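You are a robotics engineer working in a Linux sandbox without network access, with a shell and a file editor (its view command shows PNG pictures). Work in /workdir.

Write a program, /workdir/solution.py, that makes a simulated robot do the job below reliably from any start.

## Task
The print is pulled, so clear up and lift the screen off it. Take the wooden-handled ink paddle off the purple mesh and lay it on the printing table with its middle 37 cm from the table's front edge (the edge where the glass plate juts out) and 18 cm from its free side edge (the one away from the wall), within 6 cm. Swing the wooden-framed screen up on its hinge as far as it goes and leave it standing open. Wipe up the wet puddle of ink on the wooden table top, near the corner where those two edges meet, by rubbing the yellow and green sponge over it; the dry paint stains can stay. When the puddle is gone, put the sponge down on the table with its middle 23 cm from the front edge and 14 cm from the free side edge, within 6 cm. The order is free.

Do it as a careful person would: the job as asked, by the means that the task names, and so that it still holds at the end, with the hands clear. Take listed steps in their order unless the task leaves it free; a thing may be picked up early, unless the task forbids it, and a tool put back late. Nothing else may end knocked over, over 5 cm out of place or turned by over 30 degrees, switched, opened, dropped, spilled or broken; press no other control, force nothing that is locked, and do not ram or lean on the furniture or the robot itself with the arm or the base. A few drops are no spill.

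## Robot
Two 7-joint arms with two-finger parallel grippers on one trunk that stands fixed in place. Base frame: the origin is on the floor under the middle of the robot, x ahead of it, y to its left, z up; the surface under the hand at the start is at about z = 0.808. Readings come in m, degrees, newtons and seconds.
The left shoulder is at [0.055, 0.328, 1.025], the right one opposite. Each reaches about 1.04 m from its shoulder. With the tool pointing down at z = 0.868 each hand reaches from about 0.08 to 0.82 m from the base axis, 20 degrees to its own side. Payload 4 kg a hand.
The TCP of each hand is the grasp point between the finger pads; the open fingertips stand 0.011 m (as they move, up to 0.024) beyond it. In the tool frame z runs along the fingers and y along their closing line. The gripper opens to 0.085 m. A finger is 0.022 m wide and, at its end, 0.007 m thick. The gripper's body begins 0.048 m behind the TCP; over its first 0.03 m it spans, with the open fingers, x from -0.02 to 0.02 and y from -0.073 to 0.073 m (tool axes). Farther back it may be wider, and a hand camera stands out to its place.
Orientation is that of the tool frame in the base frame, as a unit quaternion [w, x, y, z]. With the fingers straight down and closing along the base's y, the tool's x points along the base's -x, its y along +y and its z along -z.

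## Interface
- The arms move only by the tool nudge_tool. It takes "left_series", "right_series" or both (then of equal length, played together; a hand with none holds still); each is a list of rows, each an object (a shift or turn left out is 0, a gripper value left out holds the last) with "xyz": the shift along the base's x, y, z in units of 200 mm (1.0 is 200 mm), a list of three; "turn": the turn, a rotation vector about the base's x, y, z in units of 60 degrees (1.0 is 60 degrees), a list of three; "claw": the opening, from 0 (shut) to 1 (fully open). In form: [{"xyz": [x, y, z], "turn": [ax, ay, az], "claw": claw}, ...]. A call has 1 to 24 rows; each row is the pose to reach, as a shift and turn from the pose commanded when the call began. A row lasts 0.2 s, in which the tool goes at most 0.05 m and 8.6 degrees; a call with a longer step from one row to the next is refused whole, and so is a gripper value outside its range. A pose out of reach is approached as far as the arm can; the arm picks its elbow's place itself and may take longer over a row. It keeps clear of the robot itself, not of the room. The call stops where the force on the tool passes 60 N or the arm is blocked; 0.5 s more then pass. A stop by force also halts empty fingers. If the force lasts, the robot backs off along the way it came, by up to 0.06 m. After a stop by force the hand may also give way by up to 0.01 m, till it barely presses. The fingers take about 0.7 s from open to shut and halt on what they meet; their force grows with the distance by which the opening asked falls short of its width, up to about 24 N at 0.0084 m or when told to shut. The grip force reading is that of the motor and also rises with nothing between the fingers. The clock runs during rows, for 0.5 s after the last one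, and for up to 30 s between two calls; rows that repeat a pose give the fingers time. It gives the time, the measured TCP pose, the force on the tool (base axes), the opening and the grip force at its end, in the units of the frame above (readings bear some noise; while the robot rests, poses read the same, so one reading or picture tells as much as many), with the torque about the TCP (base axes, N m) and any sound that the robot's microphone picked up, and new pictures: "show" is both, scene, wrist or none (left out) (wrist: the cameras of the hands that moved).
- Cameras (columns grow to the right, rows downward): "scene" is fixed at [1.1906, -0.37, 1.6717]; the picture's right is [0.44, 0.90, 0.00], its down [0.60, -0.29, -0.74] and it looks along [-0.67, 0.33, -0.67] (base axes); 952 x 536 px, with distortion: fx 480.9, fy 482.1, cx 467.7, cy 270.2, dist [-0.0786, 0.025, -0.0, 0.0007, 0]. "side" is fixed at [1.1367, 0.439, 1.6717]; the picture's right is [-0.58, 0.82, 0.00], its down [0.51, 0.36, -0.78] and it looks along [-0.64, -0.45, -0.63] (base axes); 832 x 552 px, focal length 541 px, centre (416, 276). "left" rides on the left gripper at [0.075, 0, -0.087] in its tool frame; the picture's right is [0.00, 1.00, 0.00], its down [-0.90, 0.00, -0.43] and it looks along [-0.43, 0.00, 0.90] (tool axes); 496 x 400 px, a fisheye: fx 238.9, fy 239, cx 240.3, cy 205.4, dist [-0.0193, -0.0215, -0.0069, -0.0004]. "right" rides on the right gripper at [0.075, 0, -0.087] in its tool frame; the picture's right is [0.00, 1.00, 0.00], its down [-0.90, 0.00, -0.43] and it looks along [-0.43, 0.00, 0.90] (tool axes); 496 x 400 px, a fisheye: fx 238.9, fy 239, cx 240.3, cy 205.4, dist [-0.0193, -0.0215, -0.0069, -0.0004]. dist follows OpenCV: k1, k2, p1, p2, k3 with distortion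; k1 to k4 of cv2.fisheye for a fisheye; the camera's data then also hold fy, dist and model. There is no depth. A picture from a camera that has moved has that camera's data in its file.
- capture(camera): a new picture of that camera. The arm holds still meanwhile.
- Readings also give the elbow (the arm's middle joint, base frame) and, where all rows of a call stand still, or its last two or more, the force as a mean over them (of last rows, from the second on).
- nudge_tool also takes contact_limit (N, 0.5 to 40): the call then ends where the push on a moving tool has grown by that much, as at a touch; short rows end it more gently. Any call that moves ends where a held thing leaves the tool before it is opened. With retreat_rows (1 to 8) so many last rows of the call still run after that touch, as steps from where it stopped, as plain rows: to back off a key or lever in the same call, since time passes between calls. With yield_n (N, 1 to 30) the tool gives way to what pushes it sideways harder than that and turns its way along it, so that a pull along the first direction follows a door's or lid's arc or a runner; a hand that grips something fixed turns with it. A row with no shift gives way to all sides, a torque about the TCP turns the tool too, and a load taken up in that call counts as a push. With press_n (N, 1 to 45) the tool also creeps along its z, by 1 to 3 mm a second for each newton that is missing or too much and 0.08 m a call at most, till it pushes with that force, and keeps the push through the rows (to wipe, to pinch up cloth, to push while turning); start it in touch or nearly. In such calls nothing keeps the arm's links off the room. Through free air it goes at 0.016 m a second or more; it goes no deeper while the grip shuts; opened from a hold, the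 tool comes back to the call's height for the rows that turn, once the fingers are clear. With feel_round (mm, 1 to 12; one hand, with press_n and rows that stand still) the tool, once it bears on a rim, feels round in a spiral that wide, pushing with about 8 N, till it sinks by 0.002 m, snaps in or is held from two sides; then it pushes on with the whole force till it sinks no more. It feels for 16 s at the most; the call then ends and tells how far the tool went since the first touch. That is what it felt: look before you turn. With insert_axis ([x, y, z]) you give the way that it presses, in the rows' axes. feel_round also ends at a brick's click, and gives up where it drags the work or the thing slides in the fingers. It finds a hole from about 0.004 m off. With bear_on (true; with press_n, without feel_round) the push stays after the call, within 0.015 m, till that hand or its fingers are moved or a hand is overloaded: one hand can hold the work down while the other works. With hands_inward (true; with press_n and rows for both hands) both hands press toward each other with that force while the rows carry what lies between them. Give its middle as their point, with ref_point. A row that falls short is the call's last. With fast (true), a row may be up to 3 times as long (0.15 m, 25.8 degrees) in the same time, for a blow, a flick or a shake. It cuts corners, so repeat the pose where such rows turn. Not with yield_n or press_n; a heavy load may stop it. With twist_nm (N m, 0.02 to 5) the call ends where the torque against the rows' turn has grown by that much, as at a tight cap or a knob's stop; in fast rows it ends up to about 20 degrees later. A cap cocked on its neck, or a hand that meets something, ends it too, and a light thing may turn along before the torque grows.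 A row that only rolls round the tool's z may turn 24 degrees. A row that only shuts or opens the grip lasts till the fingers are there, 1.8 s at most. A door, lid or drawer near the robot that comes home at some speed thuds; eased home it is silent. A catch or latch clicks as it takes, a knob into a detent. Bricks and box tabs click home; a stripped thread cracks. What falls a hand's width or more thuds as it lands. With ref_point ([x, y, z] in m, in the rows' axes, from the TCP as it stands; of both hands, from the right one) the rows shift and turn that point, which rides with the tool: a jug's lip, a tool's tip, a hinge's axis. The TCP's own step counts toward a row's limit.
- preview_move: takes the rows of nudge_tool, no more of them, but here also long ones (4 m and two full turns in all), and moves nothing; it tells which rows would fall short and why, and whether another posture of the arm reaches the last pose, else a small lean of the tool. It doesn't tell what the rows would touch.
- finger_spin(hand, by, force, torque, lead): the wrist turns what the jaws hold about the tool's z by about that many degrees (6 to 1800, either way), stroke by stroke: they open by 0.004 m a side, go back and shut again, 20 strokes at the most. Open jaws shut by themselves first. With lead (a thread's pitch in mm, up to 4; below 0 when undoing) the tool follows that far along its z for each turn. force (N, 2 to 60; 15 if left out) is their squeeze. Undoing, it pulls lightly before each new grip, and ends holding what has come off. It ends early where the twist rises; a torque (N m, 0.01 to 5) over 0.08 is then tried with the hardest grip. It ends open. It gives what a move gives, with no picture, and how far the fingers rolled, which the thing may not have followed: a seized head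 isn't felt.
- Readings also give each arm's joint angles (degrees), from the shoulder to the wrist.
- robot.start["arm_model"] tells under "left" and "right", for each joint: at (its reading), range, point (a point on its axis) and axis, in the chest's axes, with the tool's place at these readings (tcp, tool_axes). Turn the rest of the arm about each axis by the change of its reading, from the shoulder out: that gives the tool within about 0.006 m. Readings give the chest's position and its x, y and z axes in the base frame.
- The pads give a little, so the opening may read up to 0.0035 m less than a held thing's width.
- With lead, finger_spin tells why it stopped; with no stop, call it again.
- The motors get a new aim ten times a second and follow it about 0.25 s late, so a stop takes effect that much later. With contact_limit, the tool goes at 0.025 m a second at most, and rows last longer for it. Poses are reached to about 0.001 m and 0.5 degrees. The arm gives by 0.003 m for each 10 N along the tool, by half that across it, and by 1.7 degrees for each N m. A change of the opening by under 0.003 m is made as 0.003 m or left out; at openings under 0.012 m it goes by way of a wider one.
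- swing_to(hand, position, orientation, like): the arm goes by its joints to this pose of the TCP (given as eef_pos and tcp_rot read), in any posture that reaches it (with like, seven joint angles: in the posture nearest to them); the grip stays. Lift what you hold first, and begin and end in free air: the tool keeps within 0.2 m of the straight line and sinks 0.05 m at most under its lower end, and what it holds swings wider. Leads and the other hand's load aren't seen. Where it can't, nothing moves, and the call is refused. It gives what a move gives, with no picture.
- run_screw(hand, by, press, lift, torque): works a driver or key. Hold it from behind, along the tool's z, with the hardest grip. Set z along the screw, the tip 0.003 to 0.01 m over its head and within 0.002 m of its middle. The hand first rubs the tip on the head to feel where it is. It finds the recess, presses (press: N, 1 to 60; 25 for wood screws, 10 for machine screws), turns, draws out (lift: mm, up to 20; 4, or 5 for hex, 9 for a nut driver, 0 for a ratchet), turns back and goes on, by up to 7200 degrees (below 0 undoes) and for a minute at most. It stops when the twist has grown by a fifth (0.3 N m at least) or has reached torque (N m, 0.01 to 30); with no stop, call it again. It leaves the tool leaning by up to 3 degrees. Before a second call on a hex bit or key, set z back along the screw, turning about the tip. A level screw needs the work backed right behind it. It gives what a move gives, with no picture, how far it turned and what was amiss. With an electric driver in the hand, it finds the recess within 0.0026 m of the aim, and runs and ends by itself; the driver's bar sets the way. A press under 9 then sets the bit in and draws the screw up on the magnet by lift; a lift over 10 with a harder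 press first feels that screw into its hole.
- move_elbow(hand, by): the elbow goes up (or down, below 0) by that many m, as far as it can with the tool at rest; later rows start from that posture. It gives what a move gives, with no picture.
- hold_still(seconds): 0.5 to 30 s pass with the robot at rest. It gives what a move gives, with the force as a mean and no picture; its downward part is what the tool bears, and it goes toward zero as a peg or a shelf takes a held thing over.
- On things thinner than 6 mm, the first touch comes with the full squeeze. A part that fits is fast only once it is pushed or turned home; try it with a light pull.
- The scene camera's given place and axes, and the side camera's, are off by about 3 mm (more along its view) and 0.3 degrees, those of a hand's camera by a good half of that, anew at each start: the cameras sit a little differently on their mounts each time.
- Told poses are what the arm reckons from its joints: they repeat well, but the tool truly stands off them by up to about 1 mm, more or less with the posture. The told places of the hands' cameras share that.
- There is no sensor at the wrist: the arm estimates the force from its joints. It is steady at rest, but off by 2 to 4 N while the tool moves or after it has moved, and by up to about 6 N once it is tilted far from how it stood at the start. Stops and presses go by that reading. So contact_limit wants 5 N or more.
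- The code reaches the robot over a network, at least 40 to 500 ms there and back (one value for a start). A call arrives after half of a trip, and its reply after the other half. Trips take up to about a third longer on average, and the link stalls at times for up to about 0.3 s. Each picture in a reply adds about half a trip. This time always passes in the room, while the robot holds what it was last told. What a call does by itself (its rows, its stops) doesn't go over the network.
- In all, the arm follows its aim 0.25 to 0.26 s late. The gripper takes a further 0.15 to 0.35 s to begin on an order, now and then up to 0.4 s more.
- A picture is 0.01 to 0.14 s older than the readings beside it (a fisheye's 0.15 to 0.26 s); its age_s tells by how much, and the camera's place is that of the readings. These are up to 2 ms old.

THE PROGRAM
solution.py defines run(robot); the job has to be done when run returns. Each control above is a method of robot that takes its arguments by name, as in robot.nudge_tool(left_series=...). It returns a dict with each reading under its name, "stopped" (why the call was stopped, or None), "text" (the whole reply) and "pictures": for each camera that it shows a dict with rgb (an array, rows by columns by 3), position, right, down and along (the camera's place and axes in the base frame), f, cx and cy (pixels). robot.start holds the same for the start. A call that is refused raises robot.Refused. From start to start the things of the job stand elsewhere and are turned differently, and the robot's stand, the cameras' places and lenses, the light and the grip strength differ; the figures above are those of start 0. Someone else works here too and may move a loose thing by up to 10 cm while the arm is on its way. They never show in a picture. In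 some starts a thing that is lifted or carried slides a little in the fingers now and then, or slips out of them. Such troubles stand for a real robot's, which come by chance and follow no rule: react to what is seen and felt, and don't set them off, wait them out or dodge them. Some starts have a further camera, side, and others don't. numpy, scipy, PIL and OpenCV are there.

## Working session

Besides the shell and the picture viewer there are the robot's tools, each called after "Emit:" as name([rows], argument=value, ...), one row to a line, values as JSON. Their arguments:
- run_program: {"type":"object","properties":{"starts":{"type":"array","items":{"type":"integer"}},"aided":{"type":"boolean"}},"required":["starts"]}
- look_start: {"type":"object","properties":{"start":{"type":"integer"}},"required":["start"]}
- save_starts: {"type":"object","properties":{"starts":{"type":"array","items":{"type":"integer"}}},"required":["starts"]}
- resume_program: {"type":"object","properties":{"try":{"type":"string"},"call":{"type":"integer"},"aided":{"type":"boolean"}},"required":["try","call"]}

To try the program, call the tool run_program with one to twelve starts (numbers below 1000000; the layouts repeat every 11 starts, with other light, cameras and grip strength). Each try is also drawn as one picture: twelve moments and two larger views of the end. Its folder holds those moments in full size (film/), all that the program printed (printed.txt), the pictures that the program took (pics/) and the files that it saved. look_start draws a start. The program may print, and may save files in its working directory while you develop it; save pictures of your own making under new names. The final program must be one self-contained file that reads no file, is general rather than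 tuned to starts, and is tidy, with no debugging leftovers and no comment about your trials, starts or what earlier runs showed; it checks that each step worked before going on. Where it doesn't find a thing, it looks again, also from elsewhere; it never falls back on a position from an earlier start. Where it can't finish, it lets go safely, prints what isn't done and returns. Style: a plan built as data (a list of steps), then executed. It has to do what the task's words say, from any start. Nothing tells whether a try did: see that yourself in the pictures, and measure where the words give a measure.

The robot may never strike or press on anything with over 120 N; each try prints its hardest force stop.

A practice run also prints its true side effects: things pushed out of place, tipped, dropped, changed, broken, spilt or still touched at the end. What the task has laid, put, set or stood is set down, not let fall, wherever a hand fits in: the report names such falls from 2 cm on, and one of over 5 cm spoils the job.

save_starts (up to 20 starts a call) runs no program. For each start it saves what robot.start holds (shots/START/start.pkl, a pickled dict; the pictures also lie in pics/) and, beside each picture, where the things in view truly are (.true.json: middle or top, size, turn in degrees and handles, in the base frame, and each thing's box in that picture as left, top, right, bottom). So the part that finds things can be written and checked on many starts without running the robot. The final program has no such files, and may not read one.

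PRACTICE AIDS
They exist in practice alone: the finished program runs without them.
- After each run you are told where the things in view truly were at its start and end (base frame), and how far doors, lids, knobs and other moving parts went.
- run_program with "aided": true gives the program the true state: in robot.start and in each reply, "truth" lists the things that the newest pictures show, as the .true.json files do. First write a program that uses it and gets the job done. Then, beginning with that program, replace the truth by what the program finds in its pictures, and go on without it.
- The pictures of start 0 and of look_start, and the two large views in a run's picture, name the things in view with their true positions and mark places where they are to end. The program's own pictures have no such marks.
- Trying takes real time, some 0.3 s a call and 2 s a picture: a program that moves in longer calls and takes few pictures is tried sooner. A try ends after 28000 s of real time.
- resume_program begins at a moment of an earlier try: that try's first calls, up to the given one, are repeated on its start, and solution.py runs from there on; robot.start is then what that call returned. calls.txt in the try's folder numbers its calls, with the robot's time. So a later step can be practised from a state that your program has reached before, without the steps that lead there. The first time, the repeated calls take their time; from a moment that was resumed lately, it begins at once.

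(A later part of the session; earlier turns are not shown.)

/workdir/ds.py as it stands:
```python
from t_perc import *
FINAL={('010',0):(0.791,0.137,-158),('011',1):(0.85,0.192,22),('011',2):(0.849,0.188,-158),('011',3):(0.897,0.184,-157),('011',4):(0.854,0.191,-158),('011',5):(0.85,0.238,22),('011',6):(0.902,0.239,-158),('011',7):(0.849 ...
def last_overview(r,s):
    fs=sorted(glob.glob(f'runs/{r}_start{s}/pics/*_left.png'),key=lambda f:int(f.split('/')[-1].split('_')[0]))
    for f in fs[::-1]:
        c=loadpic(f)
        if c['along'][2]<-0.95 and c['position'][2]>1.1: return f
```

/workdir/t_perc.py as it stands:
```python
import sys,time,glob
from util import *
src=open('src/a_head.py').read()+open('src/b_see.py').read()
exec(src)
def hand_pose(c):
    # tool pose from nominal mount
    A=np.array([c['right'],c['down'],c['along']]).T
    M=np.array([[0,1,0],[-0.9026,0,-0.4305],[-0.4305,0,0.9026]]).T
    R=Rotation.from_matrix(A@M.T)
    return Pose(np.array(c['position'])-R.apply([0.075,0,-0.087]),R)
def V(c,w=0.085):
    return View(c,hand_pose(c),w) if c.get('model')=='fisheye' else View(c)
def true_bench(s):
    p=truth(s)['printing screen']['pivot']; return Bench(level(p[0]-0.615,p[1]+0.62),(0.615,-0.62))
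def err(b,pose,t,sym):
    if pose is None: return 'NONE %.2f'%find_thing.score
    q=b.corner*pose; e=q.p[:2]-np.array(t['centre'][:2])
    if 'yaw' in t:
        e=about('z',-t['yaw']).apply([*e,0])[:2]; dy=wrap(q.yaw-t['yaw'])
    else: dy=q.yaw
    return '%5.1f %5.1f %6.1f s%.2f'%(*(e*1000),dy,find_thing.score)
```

```bash
cd /workdir && cat > unused.py <<'EOF'
import ast,re
src=open('solution.py').read()
t=ast.parse(src)
names=set()
for n in t.body:
    if isinstance(n,(ast.FunctionDef,ast.ClassDef)):
        names.add(n.name)
        if isinstance(n,ast.ClassDef):
            for m in n.body:
                if isinstance(m,ast.FunctionDef): names.add(m.name)
                if isinstance(m,ast.AnnAssign): names.add(m.target.id)
    elif isinstance(n,ast.Assign):
        for x in ast.walk(n.targets[0]):
            if isinstance(x,ast.Name): names.add(x.id)
    elif isinstance(n,(ast.Import,ast.ImportFrom)):
        for a in n.names: names.add(a.asname or a.name)
for k in sorted(names):
    c=len(re.findall(r'\b'+k+r'\b',src))
    if c<2: print('unused',k)
# undefined globals
import builtins, symtable
def walk(st):
    for s in st.get_symbols():
        if s.is_global() and s.is_referenced() and s.get_name() not in names and not hasattr(builtins,s.get_name()):
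            print('undefined',s.get_name(),st.get_name())
    for c in st.get_children(): walk(c)
walk(symtable.symtable(src,'s','exec'))
EOF
python unused.py
```

```text
unused __mul__
unused run
```

Emit:
run_program(starts=[110,111,112,113,114,115,116,117,118,119,120], aided=false)

```text
start 110: the program ran to its end; ended at 334 s after 111 calls; force stops 0; side effects: none; picture: runs/018_start110/film.png
truly, at the start (base frame, m): ink paddle middle [0.729, -0.237, 0.816], turned -90.0 degrees; left side of the printing table top [0.66, 0.14, 0.8], turned -90.0 degrees; printing screen middle [0.719, -0.303, 0.825], turned to -0.0 degrees (shut 0.0, open 68.0); sponge middle [0.699, 0.207, 0.816]; black shirt panel middle [0.604, -0.356, 0.805], its own corners [[0.34, -0.156, 0.805], [0.336, -0.554, 0.805], [0.869, -0.528, 0.805], [0.869, -0.191, 0.805]], 100% lying open
truly, at the end (base frame, m): ink paddle middle [0.799, 0.144, 0.806], turned -158.0 degrees; left side of the printing table top [0.66, 0.14, 0.8], turned -90.0 degrees; printing screen middle [0.916, -0.303, 1.132], turned to 68.0 degrees (shut 0.0, open 68.0); sponge middle [0.658, 0.183, 0.816]
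truly, parts that move: printing screen turns from 0 (shut) to 68 (open) degrees: -0 at the start, -0 to 68 on the way, 68 at the end
The job is done.

start 111: the program ran to its end; ended at 299 s after 114 calls; force stops 0; side effects: none; picture: runs/018_start111/film.png
truly, at the start (base frame, m): ink paddle middle [0.756, -0.22, 0.816], turned 27.0 degrees; left side of the printing table top [0.71, 0.19, 0.8], turned -90.0 degrees; printing screen middle [0.769, -0.253, 0.825], turned to -0.0 degrees (shut 0.0, open 68.0); sponge middle [0.877, 0.121, 0.816]; black shirt panel middle [0.654, -0.306, 0.805], its own corners [[0.39, -0.106, 0.805], [0.386, -0.504, 0.805], [0.919, -0.478, 0.805], [0.919, -0.141, 0.805]], 100% lying open
truly, at the end (base frame, m): ink paddle middle [0.855, 0.189, 0.806], turned 22.0 degrees; left side of the printing table top [0.71, 0.19, 0.8], turned -90.0 degrees; printing screen middle [0.966, -0.253, 1.132], turned to 68.0 degrees (shut 0.0, open 68.0); sponge middle [0.713, 0.228, 0.816]; black shirt panel middle [0.654, -0.306, 0.805], its own corners [[0.39, -0.106, 0.805], [0.386, -0.504, 0.805], [0.919, -0.478, 0.805], [0.919, -0.141, 0.805]], 100% lying open
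truly, parts that move: printing screen turns from 0 (shut) to 68 (open) degrees: -0 at the start, -0 to 68 on the way, 68 at the end
The job is done.

start 112: the program ran to its end; ended at 248 s after 95 calls; force stops 0; side effects: none; picture: runs/018_start112/film.png
truly, at the start (base frame, m): ink paddle middle [0.625, -0.234, 0.816], turned -172.0 degrees; left side of the printing table top [0.71, 0.19, 0.8], turned -90.0 degrees; printing screen middle [0.769, -0.253, 0.825], turned to -0.0 degrees (shut 0.0, open 68.0); sponge middle [0.727, 0.207, 0.816]; black shirt panel middle [0.654, -0.306, 0.805], its own corners [[0.39, -0.106, 0.805], [0.386, -0.504, 0.805], [0.919, -0.478, 0.805], [0.919, -0.141, 0.805]], 100% lying open
truly, at the end (base frame, m): ink paddle middle [0.853, 0.19, 0.806], turned -158.0 degrees; left side of the printing table top [0.71, 0.19, 0.8], turned -90.0 degrees; printing screen middle [0.966, -0.253, 1.132], turned to 68.0 degrees (shut 0.0, open 68.0); sponge middle [0.711, 0.23, 0.816]
truly, parts that move: printing screen turns from 0 (shut) to 68 (open) degrees: -0 at the start, -0 to 68 on the way, 68 at the end
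The job is done.

start 113: the program ran to its end; ended at 294 s after 111 calls; force stops 0; side effects: none; picture: runs/018_start113/film.png
truly, at the start (base frame, m): ink paddle middle [0.807, -0.195, 0.816], turned -121.0 degrees; left side of the printing table top [0.76, 0.19, 0.8], turned -90.0 degrees; printing screen middle [0.819, -0.253, 0.825], turned to -0.0 degrees (shut 0.0, open 68.0); sponge middle [0.759, 0.14, 0.816]
truly, at the end (base frame, m): ink paddle middle [0.899, 0.189, 0.806], turned -158.0 degrees; left side of the printing table top [0.76, 0.19, 0.8], turned -90.0 degrees; printing screen middle [1.016, -0.253, 1.132], turned to 68.0 degrees (shut 0.0, open 68.0); sponge middle [0.761, 0.229, 0.816]
truly, parts that move: printing screen turns from 0 (shut) to 68 (open) degrees: -0 at the start, -0 to 68 on the way, 68 at the end
The job is done.

start 114: the program ran to its end; ended at 250 s after 96 calls; force stops 0; side effects: none; picture: runs/018_start114/film.png
truly, at the start (base frame, m): ink paddle middle [0.79, -0.136, 0.816], turned 134.0 degrees; left side of the printing table top [0.71, 0.19, 0.8], turned -90.0 degrees; printing screen middle [0.769, -0.253, 0.825], turned to -0.0 degrees (shut 0.0, open 68.0); sponge middle [0.7, 0.066, 0.816]; black shirt panel middle [0.654, -0.306, 0.805], its own corners [[0.39, -0.106, 0.805], [0.386, -0.504, 0.805], [0.919, -0.478, 0.805], [0.919, -0.141, 0.805]], 100% lying open
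truly, at the end (base frame, m): ink paddle middle [0.852, 0.194, 0.806], turned -157.0 degrees; left side of the printing table top [0.71, 0.19, 0.8], turned -90.0 degrees; printing screen middle [0.966, -0.253, 1.132], turned to 68.0 degrees (shut 0.0, open 68.0); sponge middle [0.709, 0.232, 0.816]; black shirt panel middle [0.654, -0.306, 0.805], its own corners [[0.39, -0.106, 0.805], [0.386, -0.504, 0.805], [0.919, -0.478, 0.805], [0.919, -0.141, 0.805]], 100% lying open
truly, parts that move: printing screen turns from 0 (shut) to 68 (open) degrees: -0 at the start, -0 to 68 on the way, 68 at the end
The job is done.

start 115: the program ran to its end; ended at 269 s after 95 calls; force stops 0; side effects: none; picture: runs/018_start115/film.png
truly, at the start (base frame, m): ink paddle middle [0.777, -0.14, 0.816], turned 5.0 degrees; left side of the printing table top [0.71, 0.24, 0.8], turned -90.0 degrees; printing screen middle [0.769, -0.203, 0.825], turned to -0.0 degrees (shut 0.0, open 68.0); sponge middle [0.849, 0.184, 0.816]; black shirt panel middle [0.654, -0.256, 0.805], its own corners [[0.39, -0.056, 0.805], [0.386, -0.454, 0.805], [0.919, -0.428, 0.805], [0.919, -0.091, 0.805]], 100% lying open
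truly, at the end (base frame, m): ink paddle middle [0.848, 0.238, 0.806], turned 21.0 degrees; left side of the printing table top [0.71, 0.24, 0.8], turned -90.0 degrees; printing screen middle [0.966, -0.203, 1.132], turned to 68.0 degrees (shut 0.0, open 68.0); sponge middle [0.712, 0.28, 0.816]
truly, parts that move: printing screen turns from 0 (shut) to 68 (open) degrees: -0 at the start, -0 to 68 on the way, 68 at the end
The job is done.

start 116: the program ran to its end; ended at 270 s after 97 calls; force stops 0; side effects: none; picture: runs/018_start116/film.png
truly, at the start (base frame, m): ink paddle middle [0.709, -0.167, 0.816], turned 143.0 degrees; left side of the printing table top [0.76, 0.24, 0.8], turned -90.0 degrees; printing screen middle [0.819, -0.203, 0.825], turned to -0.0 degrees (shut 0.0, open 68.0); sponge middle [0.846, 0.309, 0.816]
truly, at the end (base frame, m): ink paddle middle [0.896, 0.241, 0.806], turned -158.0 degrees; left side of the printing table top [0.76, 0.24, 0.8], turned -90.0 degrees; printing screen middle [1.016, -0.203, 1.132], turned to 68.0 degrees (shut 0.0, open 68.0); sponge middle [0.756, 0.281, 0.816]
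truly, parts that move: printing screen turns from 0 (shut) to 68 (open) degrees: -0 at the start, -0 to 68 on the way, 68 at the end
The job is done.

start 117: the program ran to its end; ended at 313 s after 122 calls; force stops 0; side effects: none; picture: runs/018_start117/film.png
truly, at the start (base frame, m): ink paddle middle [0.736, -0.251, 0.816], turned -109.0 degrees; left side of the printing table top [0.71, 0.19, 0.8], turned -90.0 degrees; printing screen middle [0.769, -0.253, 0.825], turned to -0.0 degrees (shut 0.0, open 68.0); sponge middle [0.807, 0.103, 0.816]; black shirt panel middle [0.654, -0.306, 0.805], its own corners [[0.39, -0.106, 0.805], [0.386, -0.504, 0.805], [0.919, -0.478, 0.805], [0.919, -0.141, 0.805]], 100% lying open
truly, at the end (base frame, m): ink paddle middle [0.851, 0.186, 0.806], turned -158.0 degrees; left side of the printing table top [0.71, 0.19, 0.8], turned -90.0 degrees; printing screen middle [0.966, -0.253, 1.132], turned to 68.0 degrees (shut 0.0, open 68.0); sponge middle [0.712, 0.228, 0.816]; black shirt panel middle [0.654, -0.306, 0.805], its own corners [[0.39, -0.106, 0.805], [0.386, -0.504, 0.805], [0.919, -0.478, 0.805], [0.919, -0.141, 0.805]], 100% lying open
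truly, parts that move: printing screen turns from 0 (shut) to 68 (open) degrees: -0 at the start, -0 to 68 on the way, 68 at the end
The job is done.

start 118: the program ran to its end; ended at 296 s after 111 calls; force stops 0; side effects: none; picture: runs/018_start118/film.png
truly, at the start (base frame, m): ink paddle middle [0.579, -0.181, 0.816], turned 111.0 degrees; left side of the printing table top [0.66, 0.19, 0.8], turned -90.0 degrees; printing screen middle [0.719, -0.253, 0.825], turned to -0.0 degrees (shut 0.0, open 68.0); sponge middle [0.687, 0.058, 0.816]; black shirt panel middle [0.604, -0.306, 0.805], its own corners [[0.34, -0.106, 0.805], [0.336, -0.504, 0.805], [0.869, -0.478, 0.805], [0.869, -0.141, 0.805]], 100% lying open
truly, at the end (base frame, m): ink paddle middle [0.797, 0.195, 0.806], turned -158.0 degrees; left side of the printing table top [0.66, 0.19, 0.8], turned -90.0 degrees; printing screen middle [0.916, -0.253, 1.132], turned to 68.0 degrees (shut 0.0, open 68.0); sponge middle [0.657, 0.235, 0.816]
truly, parts that move: printing screen turns from 0 (shut) to 68 (open) degrees: -0 at the start, -0 to 68 on the way, 68 at the end
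The job is done.

start 119: the program ran to its end; ended at 321 s after 124 calls; force stops 0; side effects: none; picture: runs/018_start119/film.png
truly, at the start (base frame, m): ink paddle middle [0.868, -0.17, 0.816], turned -147.0 degrees; left side of the printing table top [0.76, 0.24, 0.8], turned -90.0 degrees; printing screen middle [0.819, -0.203, 0.825], turned to -0.0 degrees (shut 0.0, open 68.0); sponge middle [0.871, 0.338, 0.816]
truly, at the end (base frame, m): ink paddle middle [0.899, 0.246, 0.806], turned -158.0 degrees; left side of the printing table top [0.76, 0.24, 0.8], turned -90.0 degrees; printing screen middle [1.016, -0.203, 1.132], turned to 68.0 degrees (shut 0.0, open 68.0); sponge middle [0.761, 0.286, 0.816]; black shirt panel middle [0.704, -0.256, 0.805], its own corners [[0.44, -0.056, 0.805], [0.436, -0.454, 0.805], [0.969, -0.428, 0.805], [0.969, -0.091, 0.805]], 100% lying open
truly, parts that move: printing screen turns from 0 (shut) to 68 (open) degrees: -0 at the start, -0 to 68 on the way, 68 at the end; sprayer trigger turns from 0 (shut) to 20 (open) degrees: -0 at the start, -0 to -0 on the way, -0 at the end
The job is done.

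start 120: the program ran to its end; ended at 352 s after 133 calls; force stops 0; side effects: none; picture: runs/018_start120/film.png
truly, at the start (base frame, m): ink paddle middle [0.682, -0.149, 0.816], turned 63.0 degrees; left side of the printing table top [0.76, 0.19, 0.8], turned -90.0 degrees; printing screen middle [0.819, -0.253, 0.825], turned to -0.0 degrees (shut 0.0, open 68.0); sponge middle [0.948, 0.19, 0.816]
truly, at the end (base frame, m): ink paddle middle [0.898, 0.187, 0.806], turned 22.0 degrees; left side of the printing table top [0.76, 0.19, 0.8], turned -90.0 degrees; printing screen middle [1.016, -0.253, 1.132], turned to 68.0 degrees (shut 0.0, open 68.0); sponge middle [0.757, 0.226, 0.816]
truly, parts that move: printing screen turns from 0 (shut) to 68 (open) degrees: -0 at the start, -0 to 68 on the way, 68 at the end
The job is done.
```

```bash
cd /workdir && cat t13.py; python t13.py 018; ls runs/018_start110 runs/018_start110/film; for d in runs/018_*; do echo $d; cat $d/printed.txt; done
```

```text
from t_perc import *
from ds import last_overview
r=sys.argv[1]; ims=[]
for d in sorted(glob.glob(f'runs/{r}_start*'),key=lambda d:int(d.split('start')[1])):
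    s=int(d.split('start')[1])
    b=true_bench(s%11); pts=b.corner.apply(grid(span(-0.02,0.5,0.0015),span(-0.38,0.02,0.0015),0.8))
    im=np.ascontiguousarray(np.nan_to_num(V(loadpic(last_overview(r,s))).sample(pts)).astype('u1')[::-1,::-1])
    cv2.putText(im,str(s),(5,20),0,0.7,(255,255,0),2); ims.append(im)
n=5 if len(ims)<=10 else 6
while len(ims)%n: ims.append(ims[0]*0)
cv2.imwrite('o.png',np.vstack([np.hstack(ims[i:i+n]) for i in range(0,len(ims),n)])[...,::-1])
runs/018_start110:
calls.txt
film
film.png
pics
printed.txt
solution.py

runs/018_start110/film:
00_0s.png
01_19s.png
02_41s.png
03_66s.png
04_85s.png
05_104s.png
06_121s.png
07_167s.png
08_206s.png
09_271s.png
10_308s.png
11_334s.png
runs/018_start110
The job is done.
runs/018_start111
The job is done.
runs/018_start112
The job is done.
runs/018_start113
The job is done.
runs/018_start114
The job is done.
runs/018_start115
The job is done.
runs/018_start116
The job is done.
runs/018_start117
The job is done.
runs/018_start118
The job is done.
runs/018_start119
The job is done.
runs/018_start120
The job is done.
```

View /workdir/o.png

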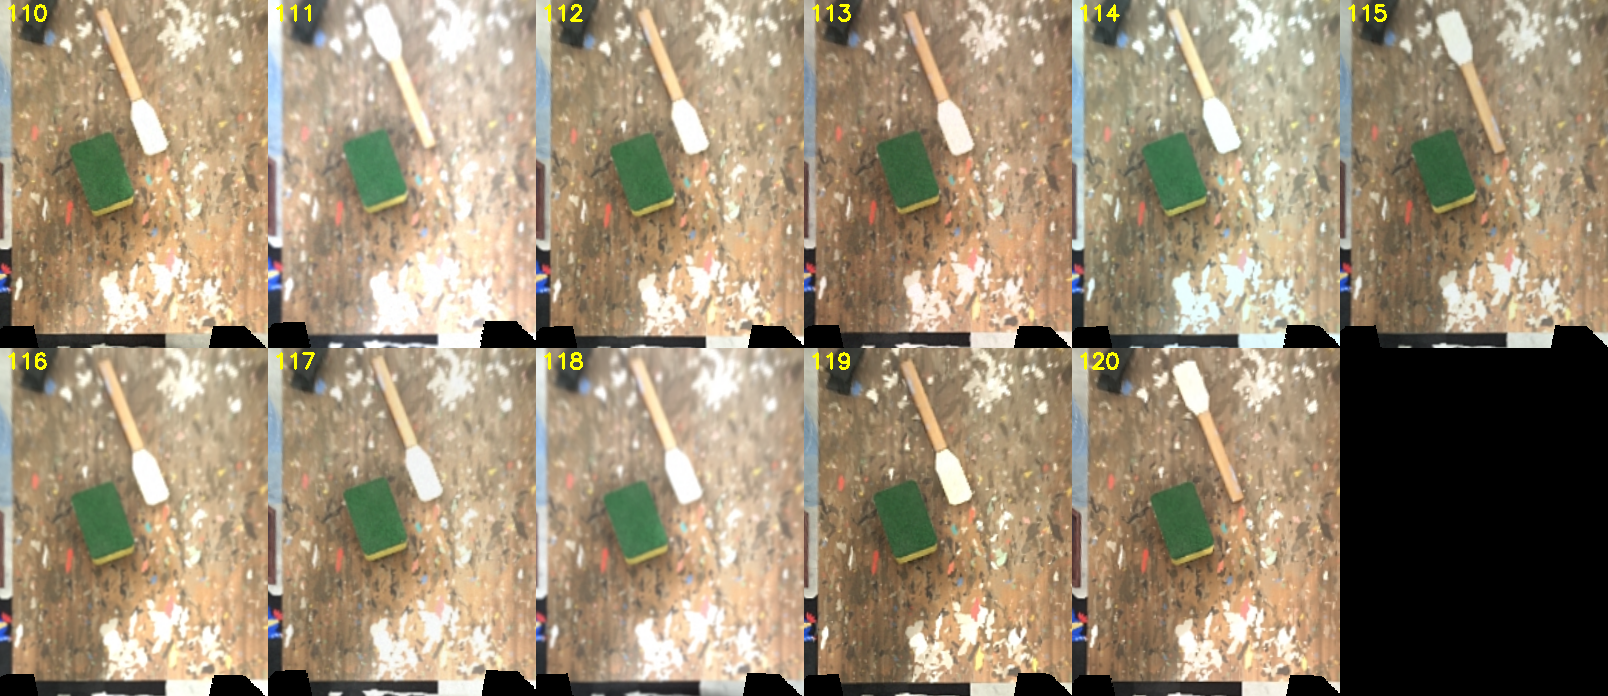

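View /workdir/runs/018_start120/film.png

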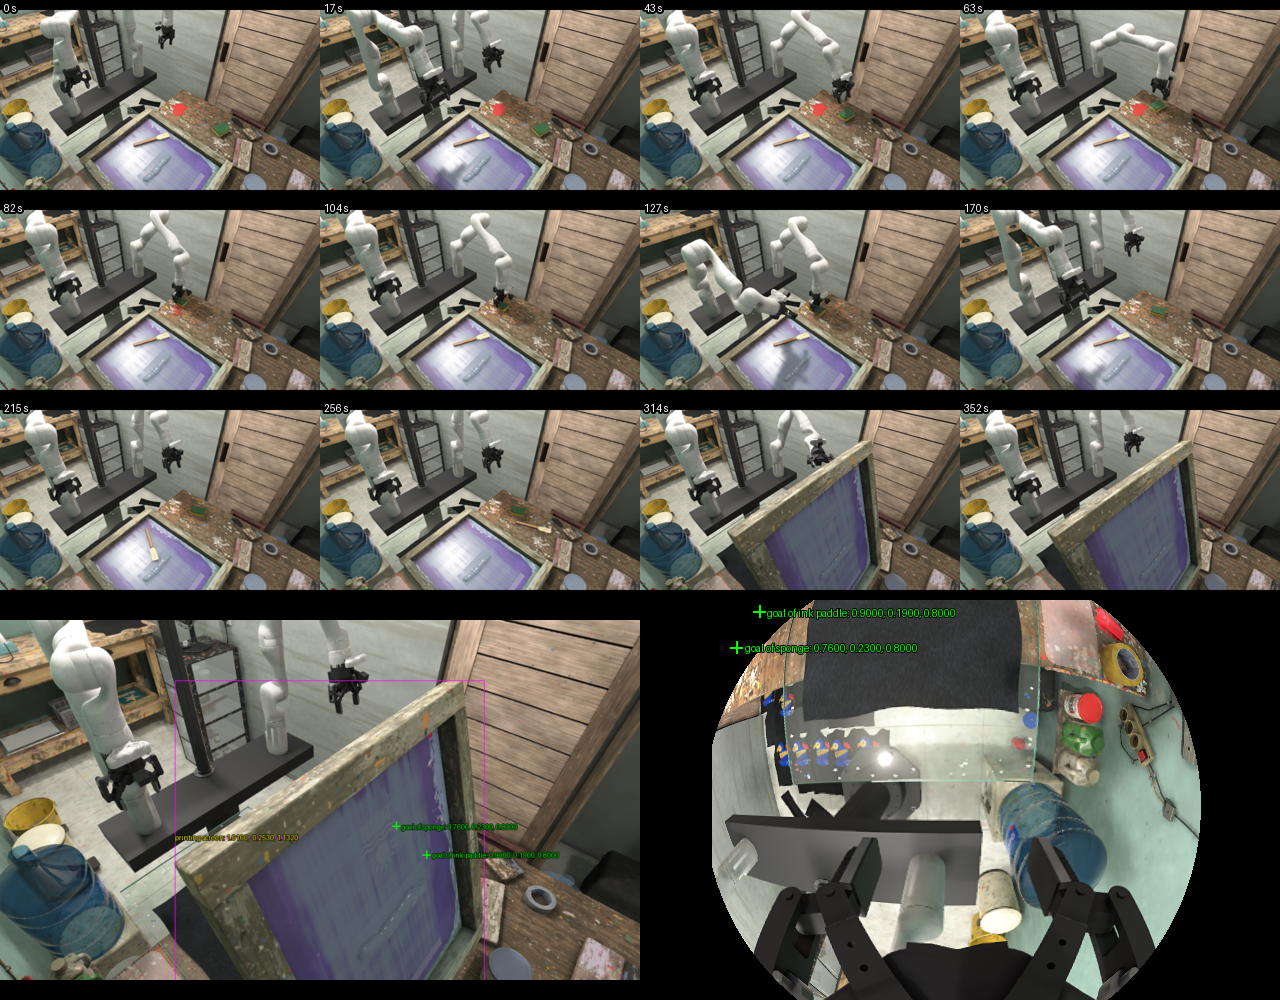

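Emit:
run_program(starts=[2041,13377,48210,77345,150062,263911,391458,505505,618273,734902,861147,999331], aided=false)

```text
start 2041: the program ran to its end; ended at 282 s after 94 calls; force stops 0; side effects: none; picture: runs/019_start2041/film.png
truly, at the start (base frame, m): ink paddle middle [0.709, -0.167, 0.816], turned 143.0 degrees; left side of the printing table top [0.76, 0.24, 0.8], turned -90.0 degrees; printing screen middle [0.819, -0.203, 0.825], turned to -0.0 degrees (shut 0.0, open 68.0); sponge middle [0.846, 0.309, 0.816]
truly, at the end (base frame, m): ink paddle middle [0.901, 0.243, 0.806], turned -158.0 degrees; left side of the printing table top [0.76, 0.24, 0.8], turned -90.0 degrees; printing screen middle [1.016, -0.203, 1.132], turned to 68.0 degrees (shut 0.0, open 68.0); sponge middle [0.761, 0.284, 0.816]; black shirt panel middle [0.704, -0.256, 0.805], its own corners [[0.44, -0.056, 0.805], [0.436, -0.454, 0.805], [0.969, -0.428, 0.805], [0.969, -0.091, 0.805]], 100% lying open
truly, parts that move: printing screen turns from 0 (shut) to 68 (open) degrees: -0 at the start, -0 to 68 on the way, 68 at the end
The job is done.

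start 13377: the program ran to its end; ended at 358 s after 137 calls; force stops 0; side effects: none; picture: runs/019_start13377/film.png
truly, at the start (base frame, m): ink paddle middle [0.756, -0.22, 0.816], turned 27.0 degrees; left side of the printing table top [0.71, 0.19, 0.8], turned -90.0 degrees; printing screen middle [0.769, -0.253, 0.825], turned to -0.0 degrees (shut 0.0, open 68.0); sponge middle [0.877, 0.121, 0.816]; black shirt panel middle [0.654, -0.306, 0.805], its own corners [[0.39, -0.106, 0.805], [0.386, -0.504, 0.805], [0.919, -0.478, 0.805], [0.919, -0.141, 0.805]], 100% lying open
truly, at the end (base frame, m): ink paddle middle [0.85, 0.192, 0.806], turned 22.0 degrees; left side of the printing table top [0.71, 0.19, 0.8], turned -90.0 degrees; printing screen middle [0.966, -0.253, 1.132], turned to 68.0 degrees (shut 0.0, open 68.0); sponge middle [0.712, 0.233, 0.816]; black shirt panel middle [0.654, -0.306, 0.805], its own corners [[0.39, -0.106, 0.805], [0.386, -0.504, 0.805], [0.919, -0.478, 0.805], [0.919, -0.141, 0.805]], 100% lying open
truly, parts that move: printing screen turns from 0 (shut) to 68 (open) degrees: -0 at the start, -0 to 68 on the way, 68 at the end
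lay the paddle in its place: left hand: stopped in row 20 (left hand): the held thing left the tool; the commanded pose is now the measured one
The job is done.

start 48210: the program ran to its end; ended at 305 s after 111 calls; force stops 0; side effects: none; picture: runs/019_start48210/film.png
truly, at the start (base frame, m): ink paddle middle [0.579, -0.181, 0.816], turned 111.0 degrees; left side of the printing table top [0.66, 0.19, 0.8], turned -90.0 degrees; printing screen middle [0.719, -0.253, 0.825], turned to -0.0 degrees (shut 0.0, open 68.0); sponge middle [0.687, 0.058, 0.816]; black shirt panel middle [0.604, -0.306, 0.805], its own corners [[0.34, -0.106, 0.805], [0.336, -0.504, 0.805], [0.869, -0.478, 0.805], [0.869, -0.141, 0.805]], 100% lying open
truly, at the end (base frame, m): ink paddle middle [0.794, 0.189, 0.806], turned -158.0 degrees; left side of the printing table top [0.66, 0.19, 0.8], turned -90.0 degrees; printing screen middle [0.916, -0.253, 1.132], turned to 68.0 degrees (shut 0.0, open 68.0); sponge middle [0.653, 0.227, 0.816]
truly, parts that move: printing screen turns from 0 (shut) to 68 (open) degrees: -0 at the start, -0 to 68 on the way, 68 at the end
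The job is done.

start 77345: the program ran to its end; ended at 279 s after 97 calls; force stops 0; side effects: none; picture: runs/019_start77345/film.png
truly, at the start (base frame, m): ink paddle middle [0.79, -0.136, 0.816], turned 134.0 degrees; left side of the printing table top [0.71, 0.19, 0.8], turned -90.0 degrees; printing screen middle [0.769, -0.253, 0.825], turned to -0.0 degrees (shut 0.0, open 68.0); sponge middle [0.7, 0.066, 0.816]; black shirt panel middle [0.654, -0.306, 0.805], its own corners [[0.39, -0.106, 0.805], [0.386, -0.504, 0.805], [0.919, -0.478, 0.805], [0.919, -0.141, 0.805]], 100% lying open
truly, at the end (base frame, m): ink paddle middle [0.85, 0.188, 0.806], turned -157.0 degrees; left side of the printing table top [0.71, 0.19, 0.8], turned -90.0 degrees; printing screen middle [0.966, -0.253, 1.132], turned to 68.0 degrees (shut 0.0, open 68.0); sponge middle [0.708, 0.227, 0.816]
truly, parts that move: printing screen turns from 0 (shut) to 68 (open) degrees: -0 at the start, -0 to 68 on the way, 68 at the end
The job is done.

start 150062: the program ran to its end; ended at 287 s after 111 calls; force stops 0; side effects: none; picture: runs/019_start150062/film.png
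truly, at the start (base frame, m): ink paddle middle [0.729, -0.237, 0.816], turned -90.0 degrees; left side of the printing table top [0.66, 0.14, 0.8], turned -90.0 degrees; printing screen middle [0.719, -0.303, 0.825], turned to -0.0 degrees (shut 0.0, open 68.0); sponge middle [0.699, 0.207, 0.816]; black shirt panel middle [0.604, -0.356, 0.805], its own corners [[0.34, -0.156, 0.805], [0.336, -0.554, 0.805], [0.869, -0.528, 0.805], [0.869, -0.191, 0.805]], 100% lying open
truly, at the end (base frame, m): ink paddle middle [0.8, 0.14, 0.806], turned -159.0 degrees; left side of the printing table top [0.66, 0.14, 0.8], turned -90.0 degrees; printing screen middle [0.916, -0.303, 1.132], turned to 68.0 degrees (shut 0.0, open 68.0); sponge middle [0.656, 0.179, 0.816]
truly, parts that move: printing screen turns from 0 (shut) to 68 (open) degrees: -0 at the start, -0 to 68 on the way, 68 at the end
The job is done.

start 263911: the program ran to its end; ended at 357 s after 133 calls; force stops 0; side effects: none; picture: runs/019_start263911/film.png
truly, at the start (base frame, m): ink paddle middle [0.682, -0.149, 0.816], turned 63.0 degrees; left side of the printing table top [0.76, 0.19, 0.8], turned -90.0 degrees; printing screen middle [0.819, -0.253, 0.825], turned to -0.0 degrees (shut 0.0, open 68.0); sponge middle [0.948, 0.19, 0.816]
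truly, at the end (base frame, m): ink paddle middle [0.905, 0.19, 0.806], turned 22.0 degrees; left side of the printing table top [0.76, 0.19, 0.8], turned -90.0 degrees; printing screen middle [1.016, -0.253, 1.132], turned to 68.0 degrees (shut 0.0, open 68.0); sponge middle [0.763, 0.229, 0.816]; black shirt panel middle [0.704, -0.306, 0.805], its own corners [[0.44, -0.106, 0.805], [0.436, -0.504, 0.805], [0.969, -0.478, 0.805], [0.969, -0.141, 0.805]], 100% lying open
truly, parts that move: printing screen turns from 0 (shut) to 68 (open) degrees: -0 at the start, -0 to 68 on the way, 68 at the end
The job is done.

start 391458: the program ran to its end; ended at 310 s after 113 calls; force stops 0; side effects: none; picture: runs/019_start391458/film.png
truly, at the start (base frame, m): ink paddle middle [0.756, -0.22, 0.816], turned 27.0 degrees; left side of the printing table top [0.71, 0.19, 0.8], turned -90.0 degrees; printing screen middle [0.769, -0.253, 0.825], turned to -0.0 degrees (shut 0.0, open 68.0); sponge middle [0.877, 0.121, 0.816]; black shirt panel middle [0.654, -0.306, 0.805], its own corners [[0.39, -0.106, 0.805], [0.386, -0.504, 0.805], [0.919, -0.478, 0.805], [0.919, -0.141, 0.805]], 100% lying open
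truly, at the end (base frame, m): ink paddle middle [0.854, 0.189, 0.806], turned 22.0 degrees; left side of the printing table top [0.71, 0.19, 0.8], turned -90.0 degrees; printing screen middle [0.966, -0.253, 1.132], turned to 68.0 degrees (shut 0.0, open 68.0); sponge middle [0.716, 0.228, 0.816]; black shirt panel middle [0.654, -0.306, 0.805], its own corners [[0.39, -0.106, 0.805], [0.386, -0.504, 0.805], [0.919, -0.478, 0.805], [0.919, -0.141, 0.805]], 100% lying open
truly, parts that move: printing screen turns from 0 (shut) to 68 (open) degrees: -0 at the start, -0 to 68 on the way, 68 at the end
The job is done.

start 505505: the program ran to its end; ended at 277 s after 112 calls; force stops 0; side effects: none; picture: runs/019_start505505/film.png
truly, at the start (base frame, m): ink paddle middle [0.729, -0.237, 0.816], turned -90.0 degrees; left side of the printing table top [0.66, 0.14, 0.8], turned -90.0 degrees; printing screen middle [0.719, -0.303, 0.825], turned to -0.0 degrees (shut 0.0, open 68.0); sponge middle [0.699, 0.207, 0.816]; black shirt panel middle [0.604, -0.356, 0.805], its own corners [[0.34, -0.156, 0.805], [0.336, -0.554, 0.805], [0.869, -0.528, 0.805], [0.869, -0.191, 0.805]], 100% lying open
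truly, at the end (base frame, m): ink paddle middle [0.802, 0.145, 0.806], turned -158.0 degrees; left side of the printing table top [0.66, 0.14, 0.8], turned -90.0 degrees; printing screen middle [0.916, -0.303, 1.132], turned to 68.0 degrees (shut 0.0, open 68.0); sponge middle [0.663, 0.184, 0.816]; black shirt panel middle [0.604, -0.356, 0.805], its own corners [[0.34, -0.156, 0.805], [0.336, -0.554, 0.805], [0.869, -0.528, 0.805], [0.869, -0.191, 0.805]], 100% lying open
truly, parts that move: printing screen turns from 0 (shut) to 68 (open) degrees: -0 at the start, -0 to 68 on the way, 68 at the end
The job is done.

start 618273: the program ran to its end; ended at 352 s after 125 calls; force stops 0; side effects: none; picture: runs/019_start618273/film.png
truly, at the start (base frame, m): ink paddle middle [0.736, -0.251, 0.816], turned -109.0 degrees; left side of the printing table top [0.71, 0.19, 0.8], turned -90.0 degrees; printing screen middle [0.769, -0.253, 0.825], turned to -0.0 degrees (shut 0.0, open 68.0); sponge middle [0.807, 0.103, 0.816]; black shirt panel middle [0.654, -0.306, 0.805], its own corners [[0.39, -0.106, 0.805], [0.386, -0.504, 0.805], [0.919, -0.478, 0.805], [0.919, -0.141, 0.805]], 100% lying open
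truly, at the end (base frame, m): ink paddle middle [0.852, 0.182, 0.806], turned -158.0 degrees; left side of the printing table top [0.71, 0.19, 0.8], turned -90.0 degrees; printing screen middle [0.966, -0.253, 1.132], turned to 68.0 degrees (shut 0.0, open 68.0); sponge middle [0.711, 0.222, 0.816]
truly, parts that move: printing screen turns from 0 (shut) to 68 (open) degrees: -0 at the start, -0 to 68 on the way, 68 at the end
The job is done.

start 734902: the program ran to its end; ended at 297 s after 111 calls; force stops 0; side effects: none; picture: runs/019_start734902/film.png
truly, at the start (base frame, m): ink paddle middle [0.807, -0.195, 0.816], turned -121.0 degrees; left side of the printing table top [0.76, 0.19, 0.8], turned -90.0 degrees; printing screen middle [0.819, -0.253, 0.825], turned to -0.0 degrees (shut 0.0, open 68.0); sponge middle [0.759, 0.14, 0.816]
truly, at the end (base frame, m): ink paddle middle [0.901, 0.193, 0.806], turned -158.0 degrees; left side of the printing table top [0.76, 0.19, 0.8], turned -90.0 degrees; printing screen middle [1.016, -0.253, 1.132], turned to 68.0 degrees (shut 0.0, open 68.0); sponge middle [0.763, 0.233, 0.816]; black shirt panel middle [0.704, -0.306, 0.805], its own corners [[0.44, -0.106, 0.805], [0.436, -0.504, 0.805], [0.969, -0.478, 0.805], [0.969, -0.141, 0.805]], 100% lying open
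truly, parts that move: printing screen turns from 0 (shut) to 68 (open) degrees: -0 at the start, -0 to 68 on the way, 68 at the end
The job is done.

start 861147: the program ran to its end; ended at 315 s after 113 calls; force stops 0; side effects: none; picture: runs/019_start861147/film.png
truly, at the start (base frame, m): ink paddle middle [0.756, -0.22, 0.816], turned 27.0 degrees; left side of the printing table top [0.71, 0.19, 0.8], turned -90.0 degrees; printing screen middle [0.769, -0.253, 0.825], turned to -0.0 degrees (shut 0.0, open 68.0); sponge middle [0.877, 0.121, 0.816]; black shirt panel middle [0.654, -0.306, 0.805], its own corners [[0.39, -0.106, 0.805], [0.386, -0.504, 0.805], [0.919, -0.478, 0.805], [0.919, -0.141, 0.805]], 100% lying open
truly, at the end (base frame, m): ink paddle middle [0.848, 0.183, 0.806], turned 21.0 degrees; left side of the printing table top [0.71, 0.19, 0.8], turned -90.0 degrees; printing screen middle [0.966, -0.253, 1.132], turned to 68.0 degrees (shut 0.0, open 68.0); sponge middle [0.708, 0.224, 0.816]
truly, parts that move: printing screen turns from 0 (shut) to 68 (open) degrees: -0 at the start, -0 to 68 on the way, 68 at the end
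The job is done.

start 999331: the program ran to its end; ended at 331 s after 111 calls; force stops 0; side effects: none; picture: runs/019_start999331/film.png
truly, at the start (base frame, m): ink paddle middle [0.807, -0.195, 0.816], turned -121.0 degrees; left side of the printing table top [0.76, 0.19, 0.8], turned -90.0 degrees; printing screen middle [0.819, -0.253, 0.825], turned to -0.0 degrees (shut 0.0, open 68.0); sponge middle [0.759, 0.14, 0.816]
truly, at the end (base frame, m): ink paddle middle [0.902, 0.193, 0.806], turned -158.0 degrees; left side of the printing table top [0.76, 0.19, 0.8], turned -90.0 degrees; printing screen middle [1.016, -0.253, 1.132], turned to 68.0 degrees (shut 0.0, open 68.0); sponge middle [0.763, 0.232, 0.816]; black shirt panel middle [0.704, -0.306, 0.805], its own corners [[0.44, -0.106, 0.805], [0.436, -0.504, 0.805], [0.969, -0.478, 0.805], [0.969, -0.141, 0.805]], 100% lying open
truly, parts that move: printing screen turns from 0 (shut) to 68 (open) degrees: -0 at the start, -0 to 68 on the way, 68 at the end
The job is done.
```

```bash
cd /workdir && python t13.py 019; cmp solution.py runs/019_start2041/solution.py && cmp solution.py runs/018_start110/solution.py && echo same; cat runs/019_start13377/calls.txt | cut -c1-170 | sed -n 55,105p
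```

```text
same
55 145.7 s nudge_tool
56 147.0 s nudge_tool
57 148.3 s nudge_tool
58 150.6 s nudge_tool
59 152.7 s nudge_tool
60 154.8 s nudge_tool
61 154.9 s capture
62 155.2 s capture
63 167.8 s nudge_tool
64 168.0 s preview_move
65 171.0 s nudge_tool
66 171.2 s capture
67 172.3 s preview_move
68 173.4 s nudge_tool
69 178.3 s nudge_tool
70 179.8 s nudge_tool
71 184.3 s nudge_tool
72 185.8 s nudge_tool
73 188.1 s nudge_tool
74 190.6 s nudge_tool
75 193.0 s nudge_tool
76 193.2 s capture
77 193.5 s capture
78 211.8 s nudge_tool
79 214.5 s nudge_tool
80 214.7 s capture
81 217.8 s nudge_tool
82 219.5 s nudge_tool
83 222.9 s nudge_tool
84 224.4 s nudge_tool
85 227.3 s nudge_tool
86 229.8 s nudge_tool
87 230.0 s capture
88 230.3 s capture
89 237.0 s nudge_tool
90 237.2 s preview_move
91 239.8 s nudge_tool
92 240.0 s capture
93 241.1 s preview_move
94 242.2 s nudge_tool
95 247.2 s nudge_tool
96 248.6 s nudge_tool
97 250.7 s nudge_tool
98 252.1 s nudge_tool
99 253.3 s nudge_tool
100 255.6 s nudge_tool
101 258.4 s nudge_tool
102 260.8 s nudge_tool
103 261.0 s capture
104 261.3 s capture
105 271.3 s nudge_tool
```

View /workdir/runs/019_start13377/film.png

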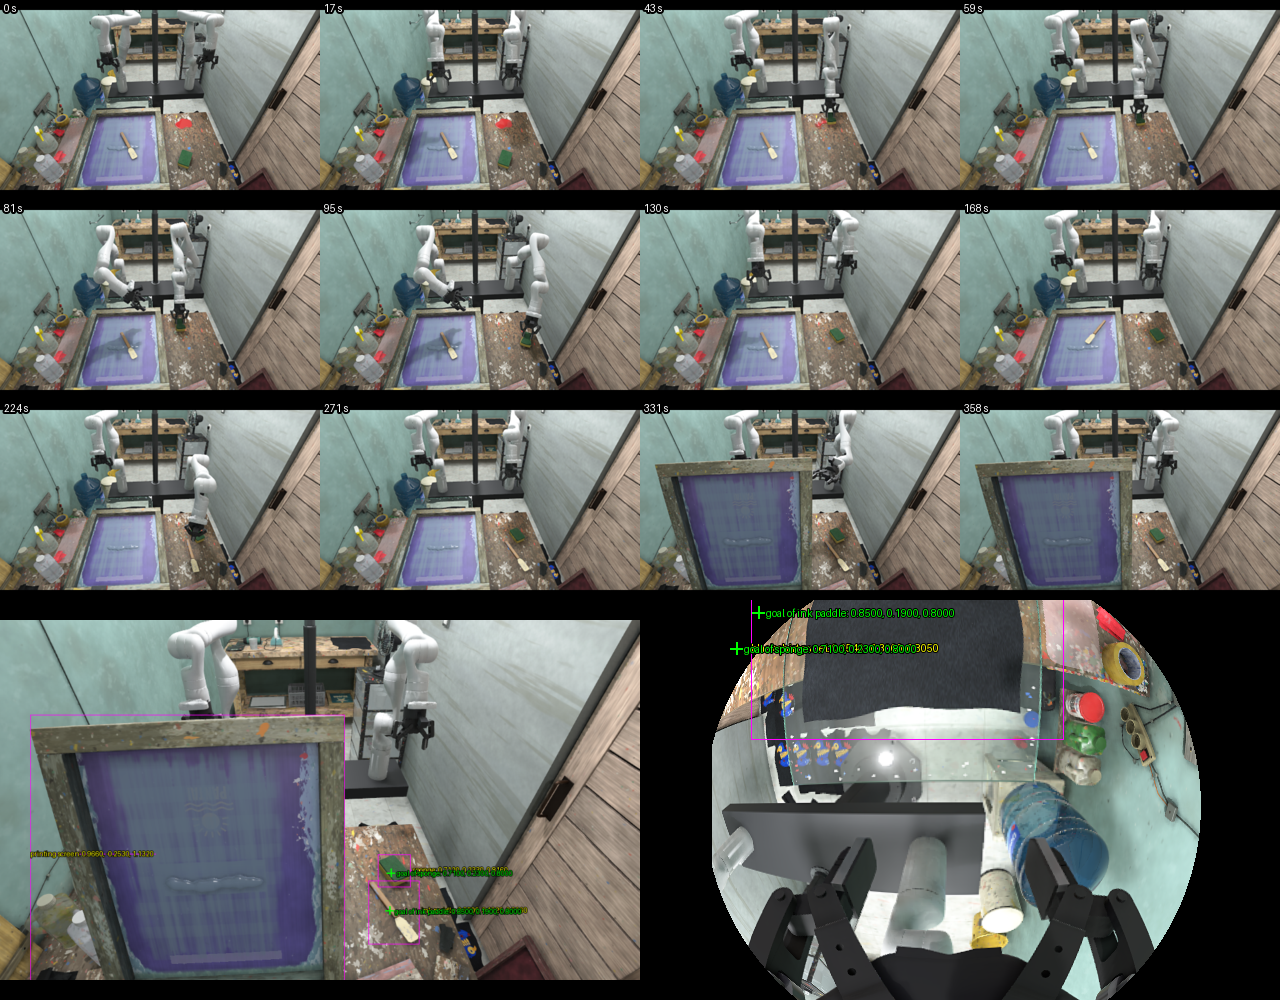

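View /workdir/o.png

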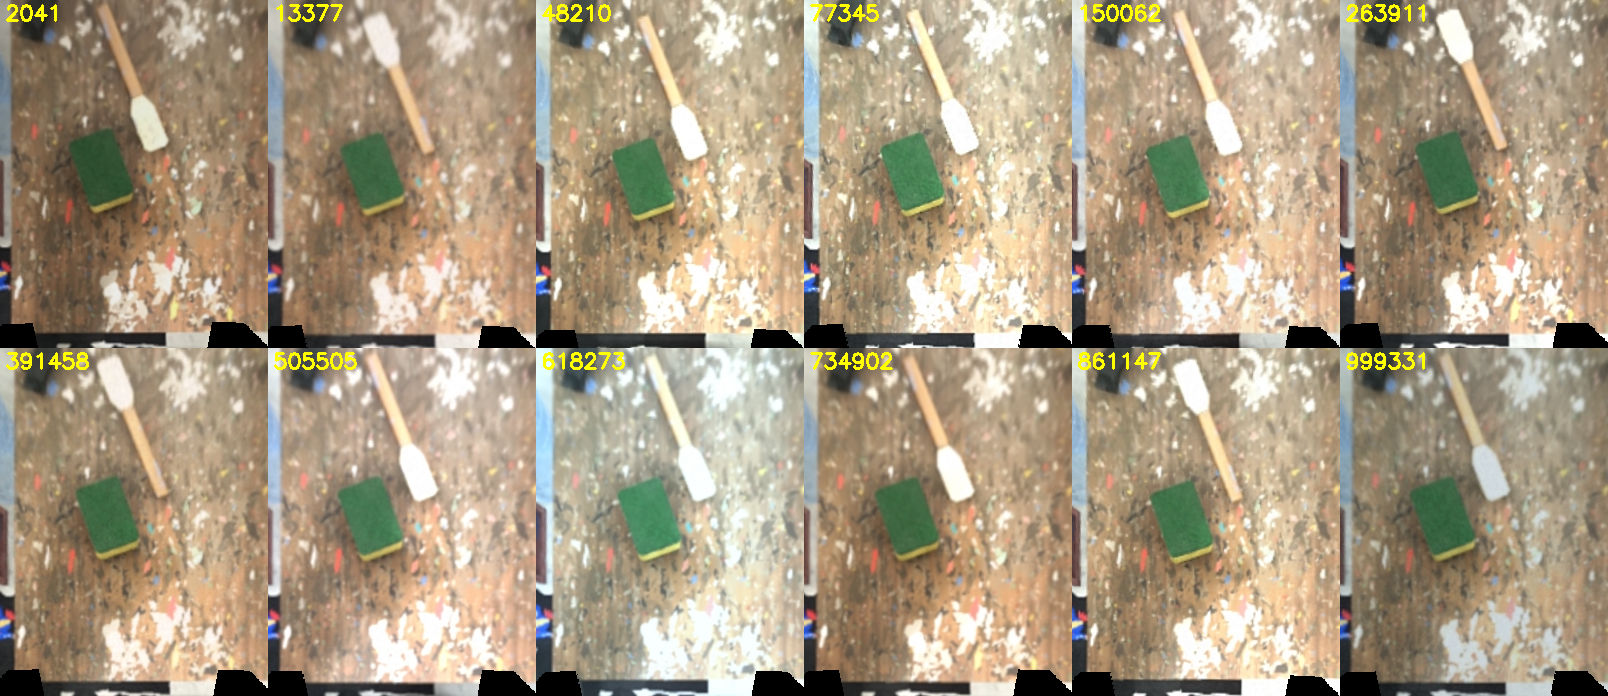

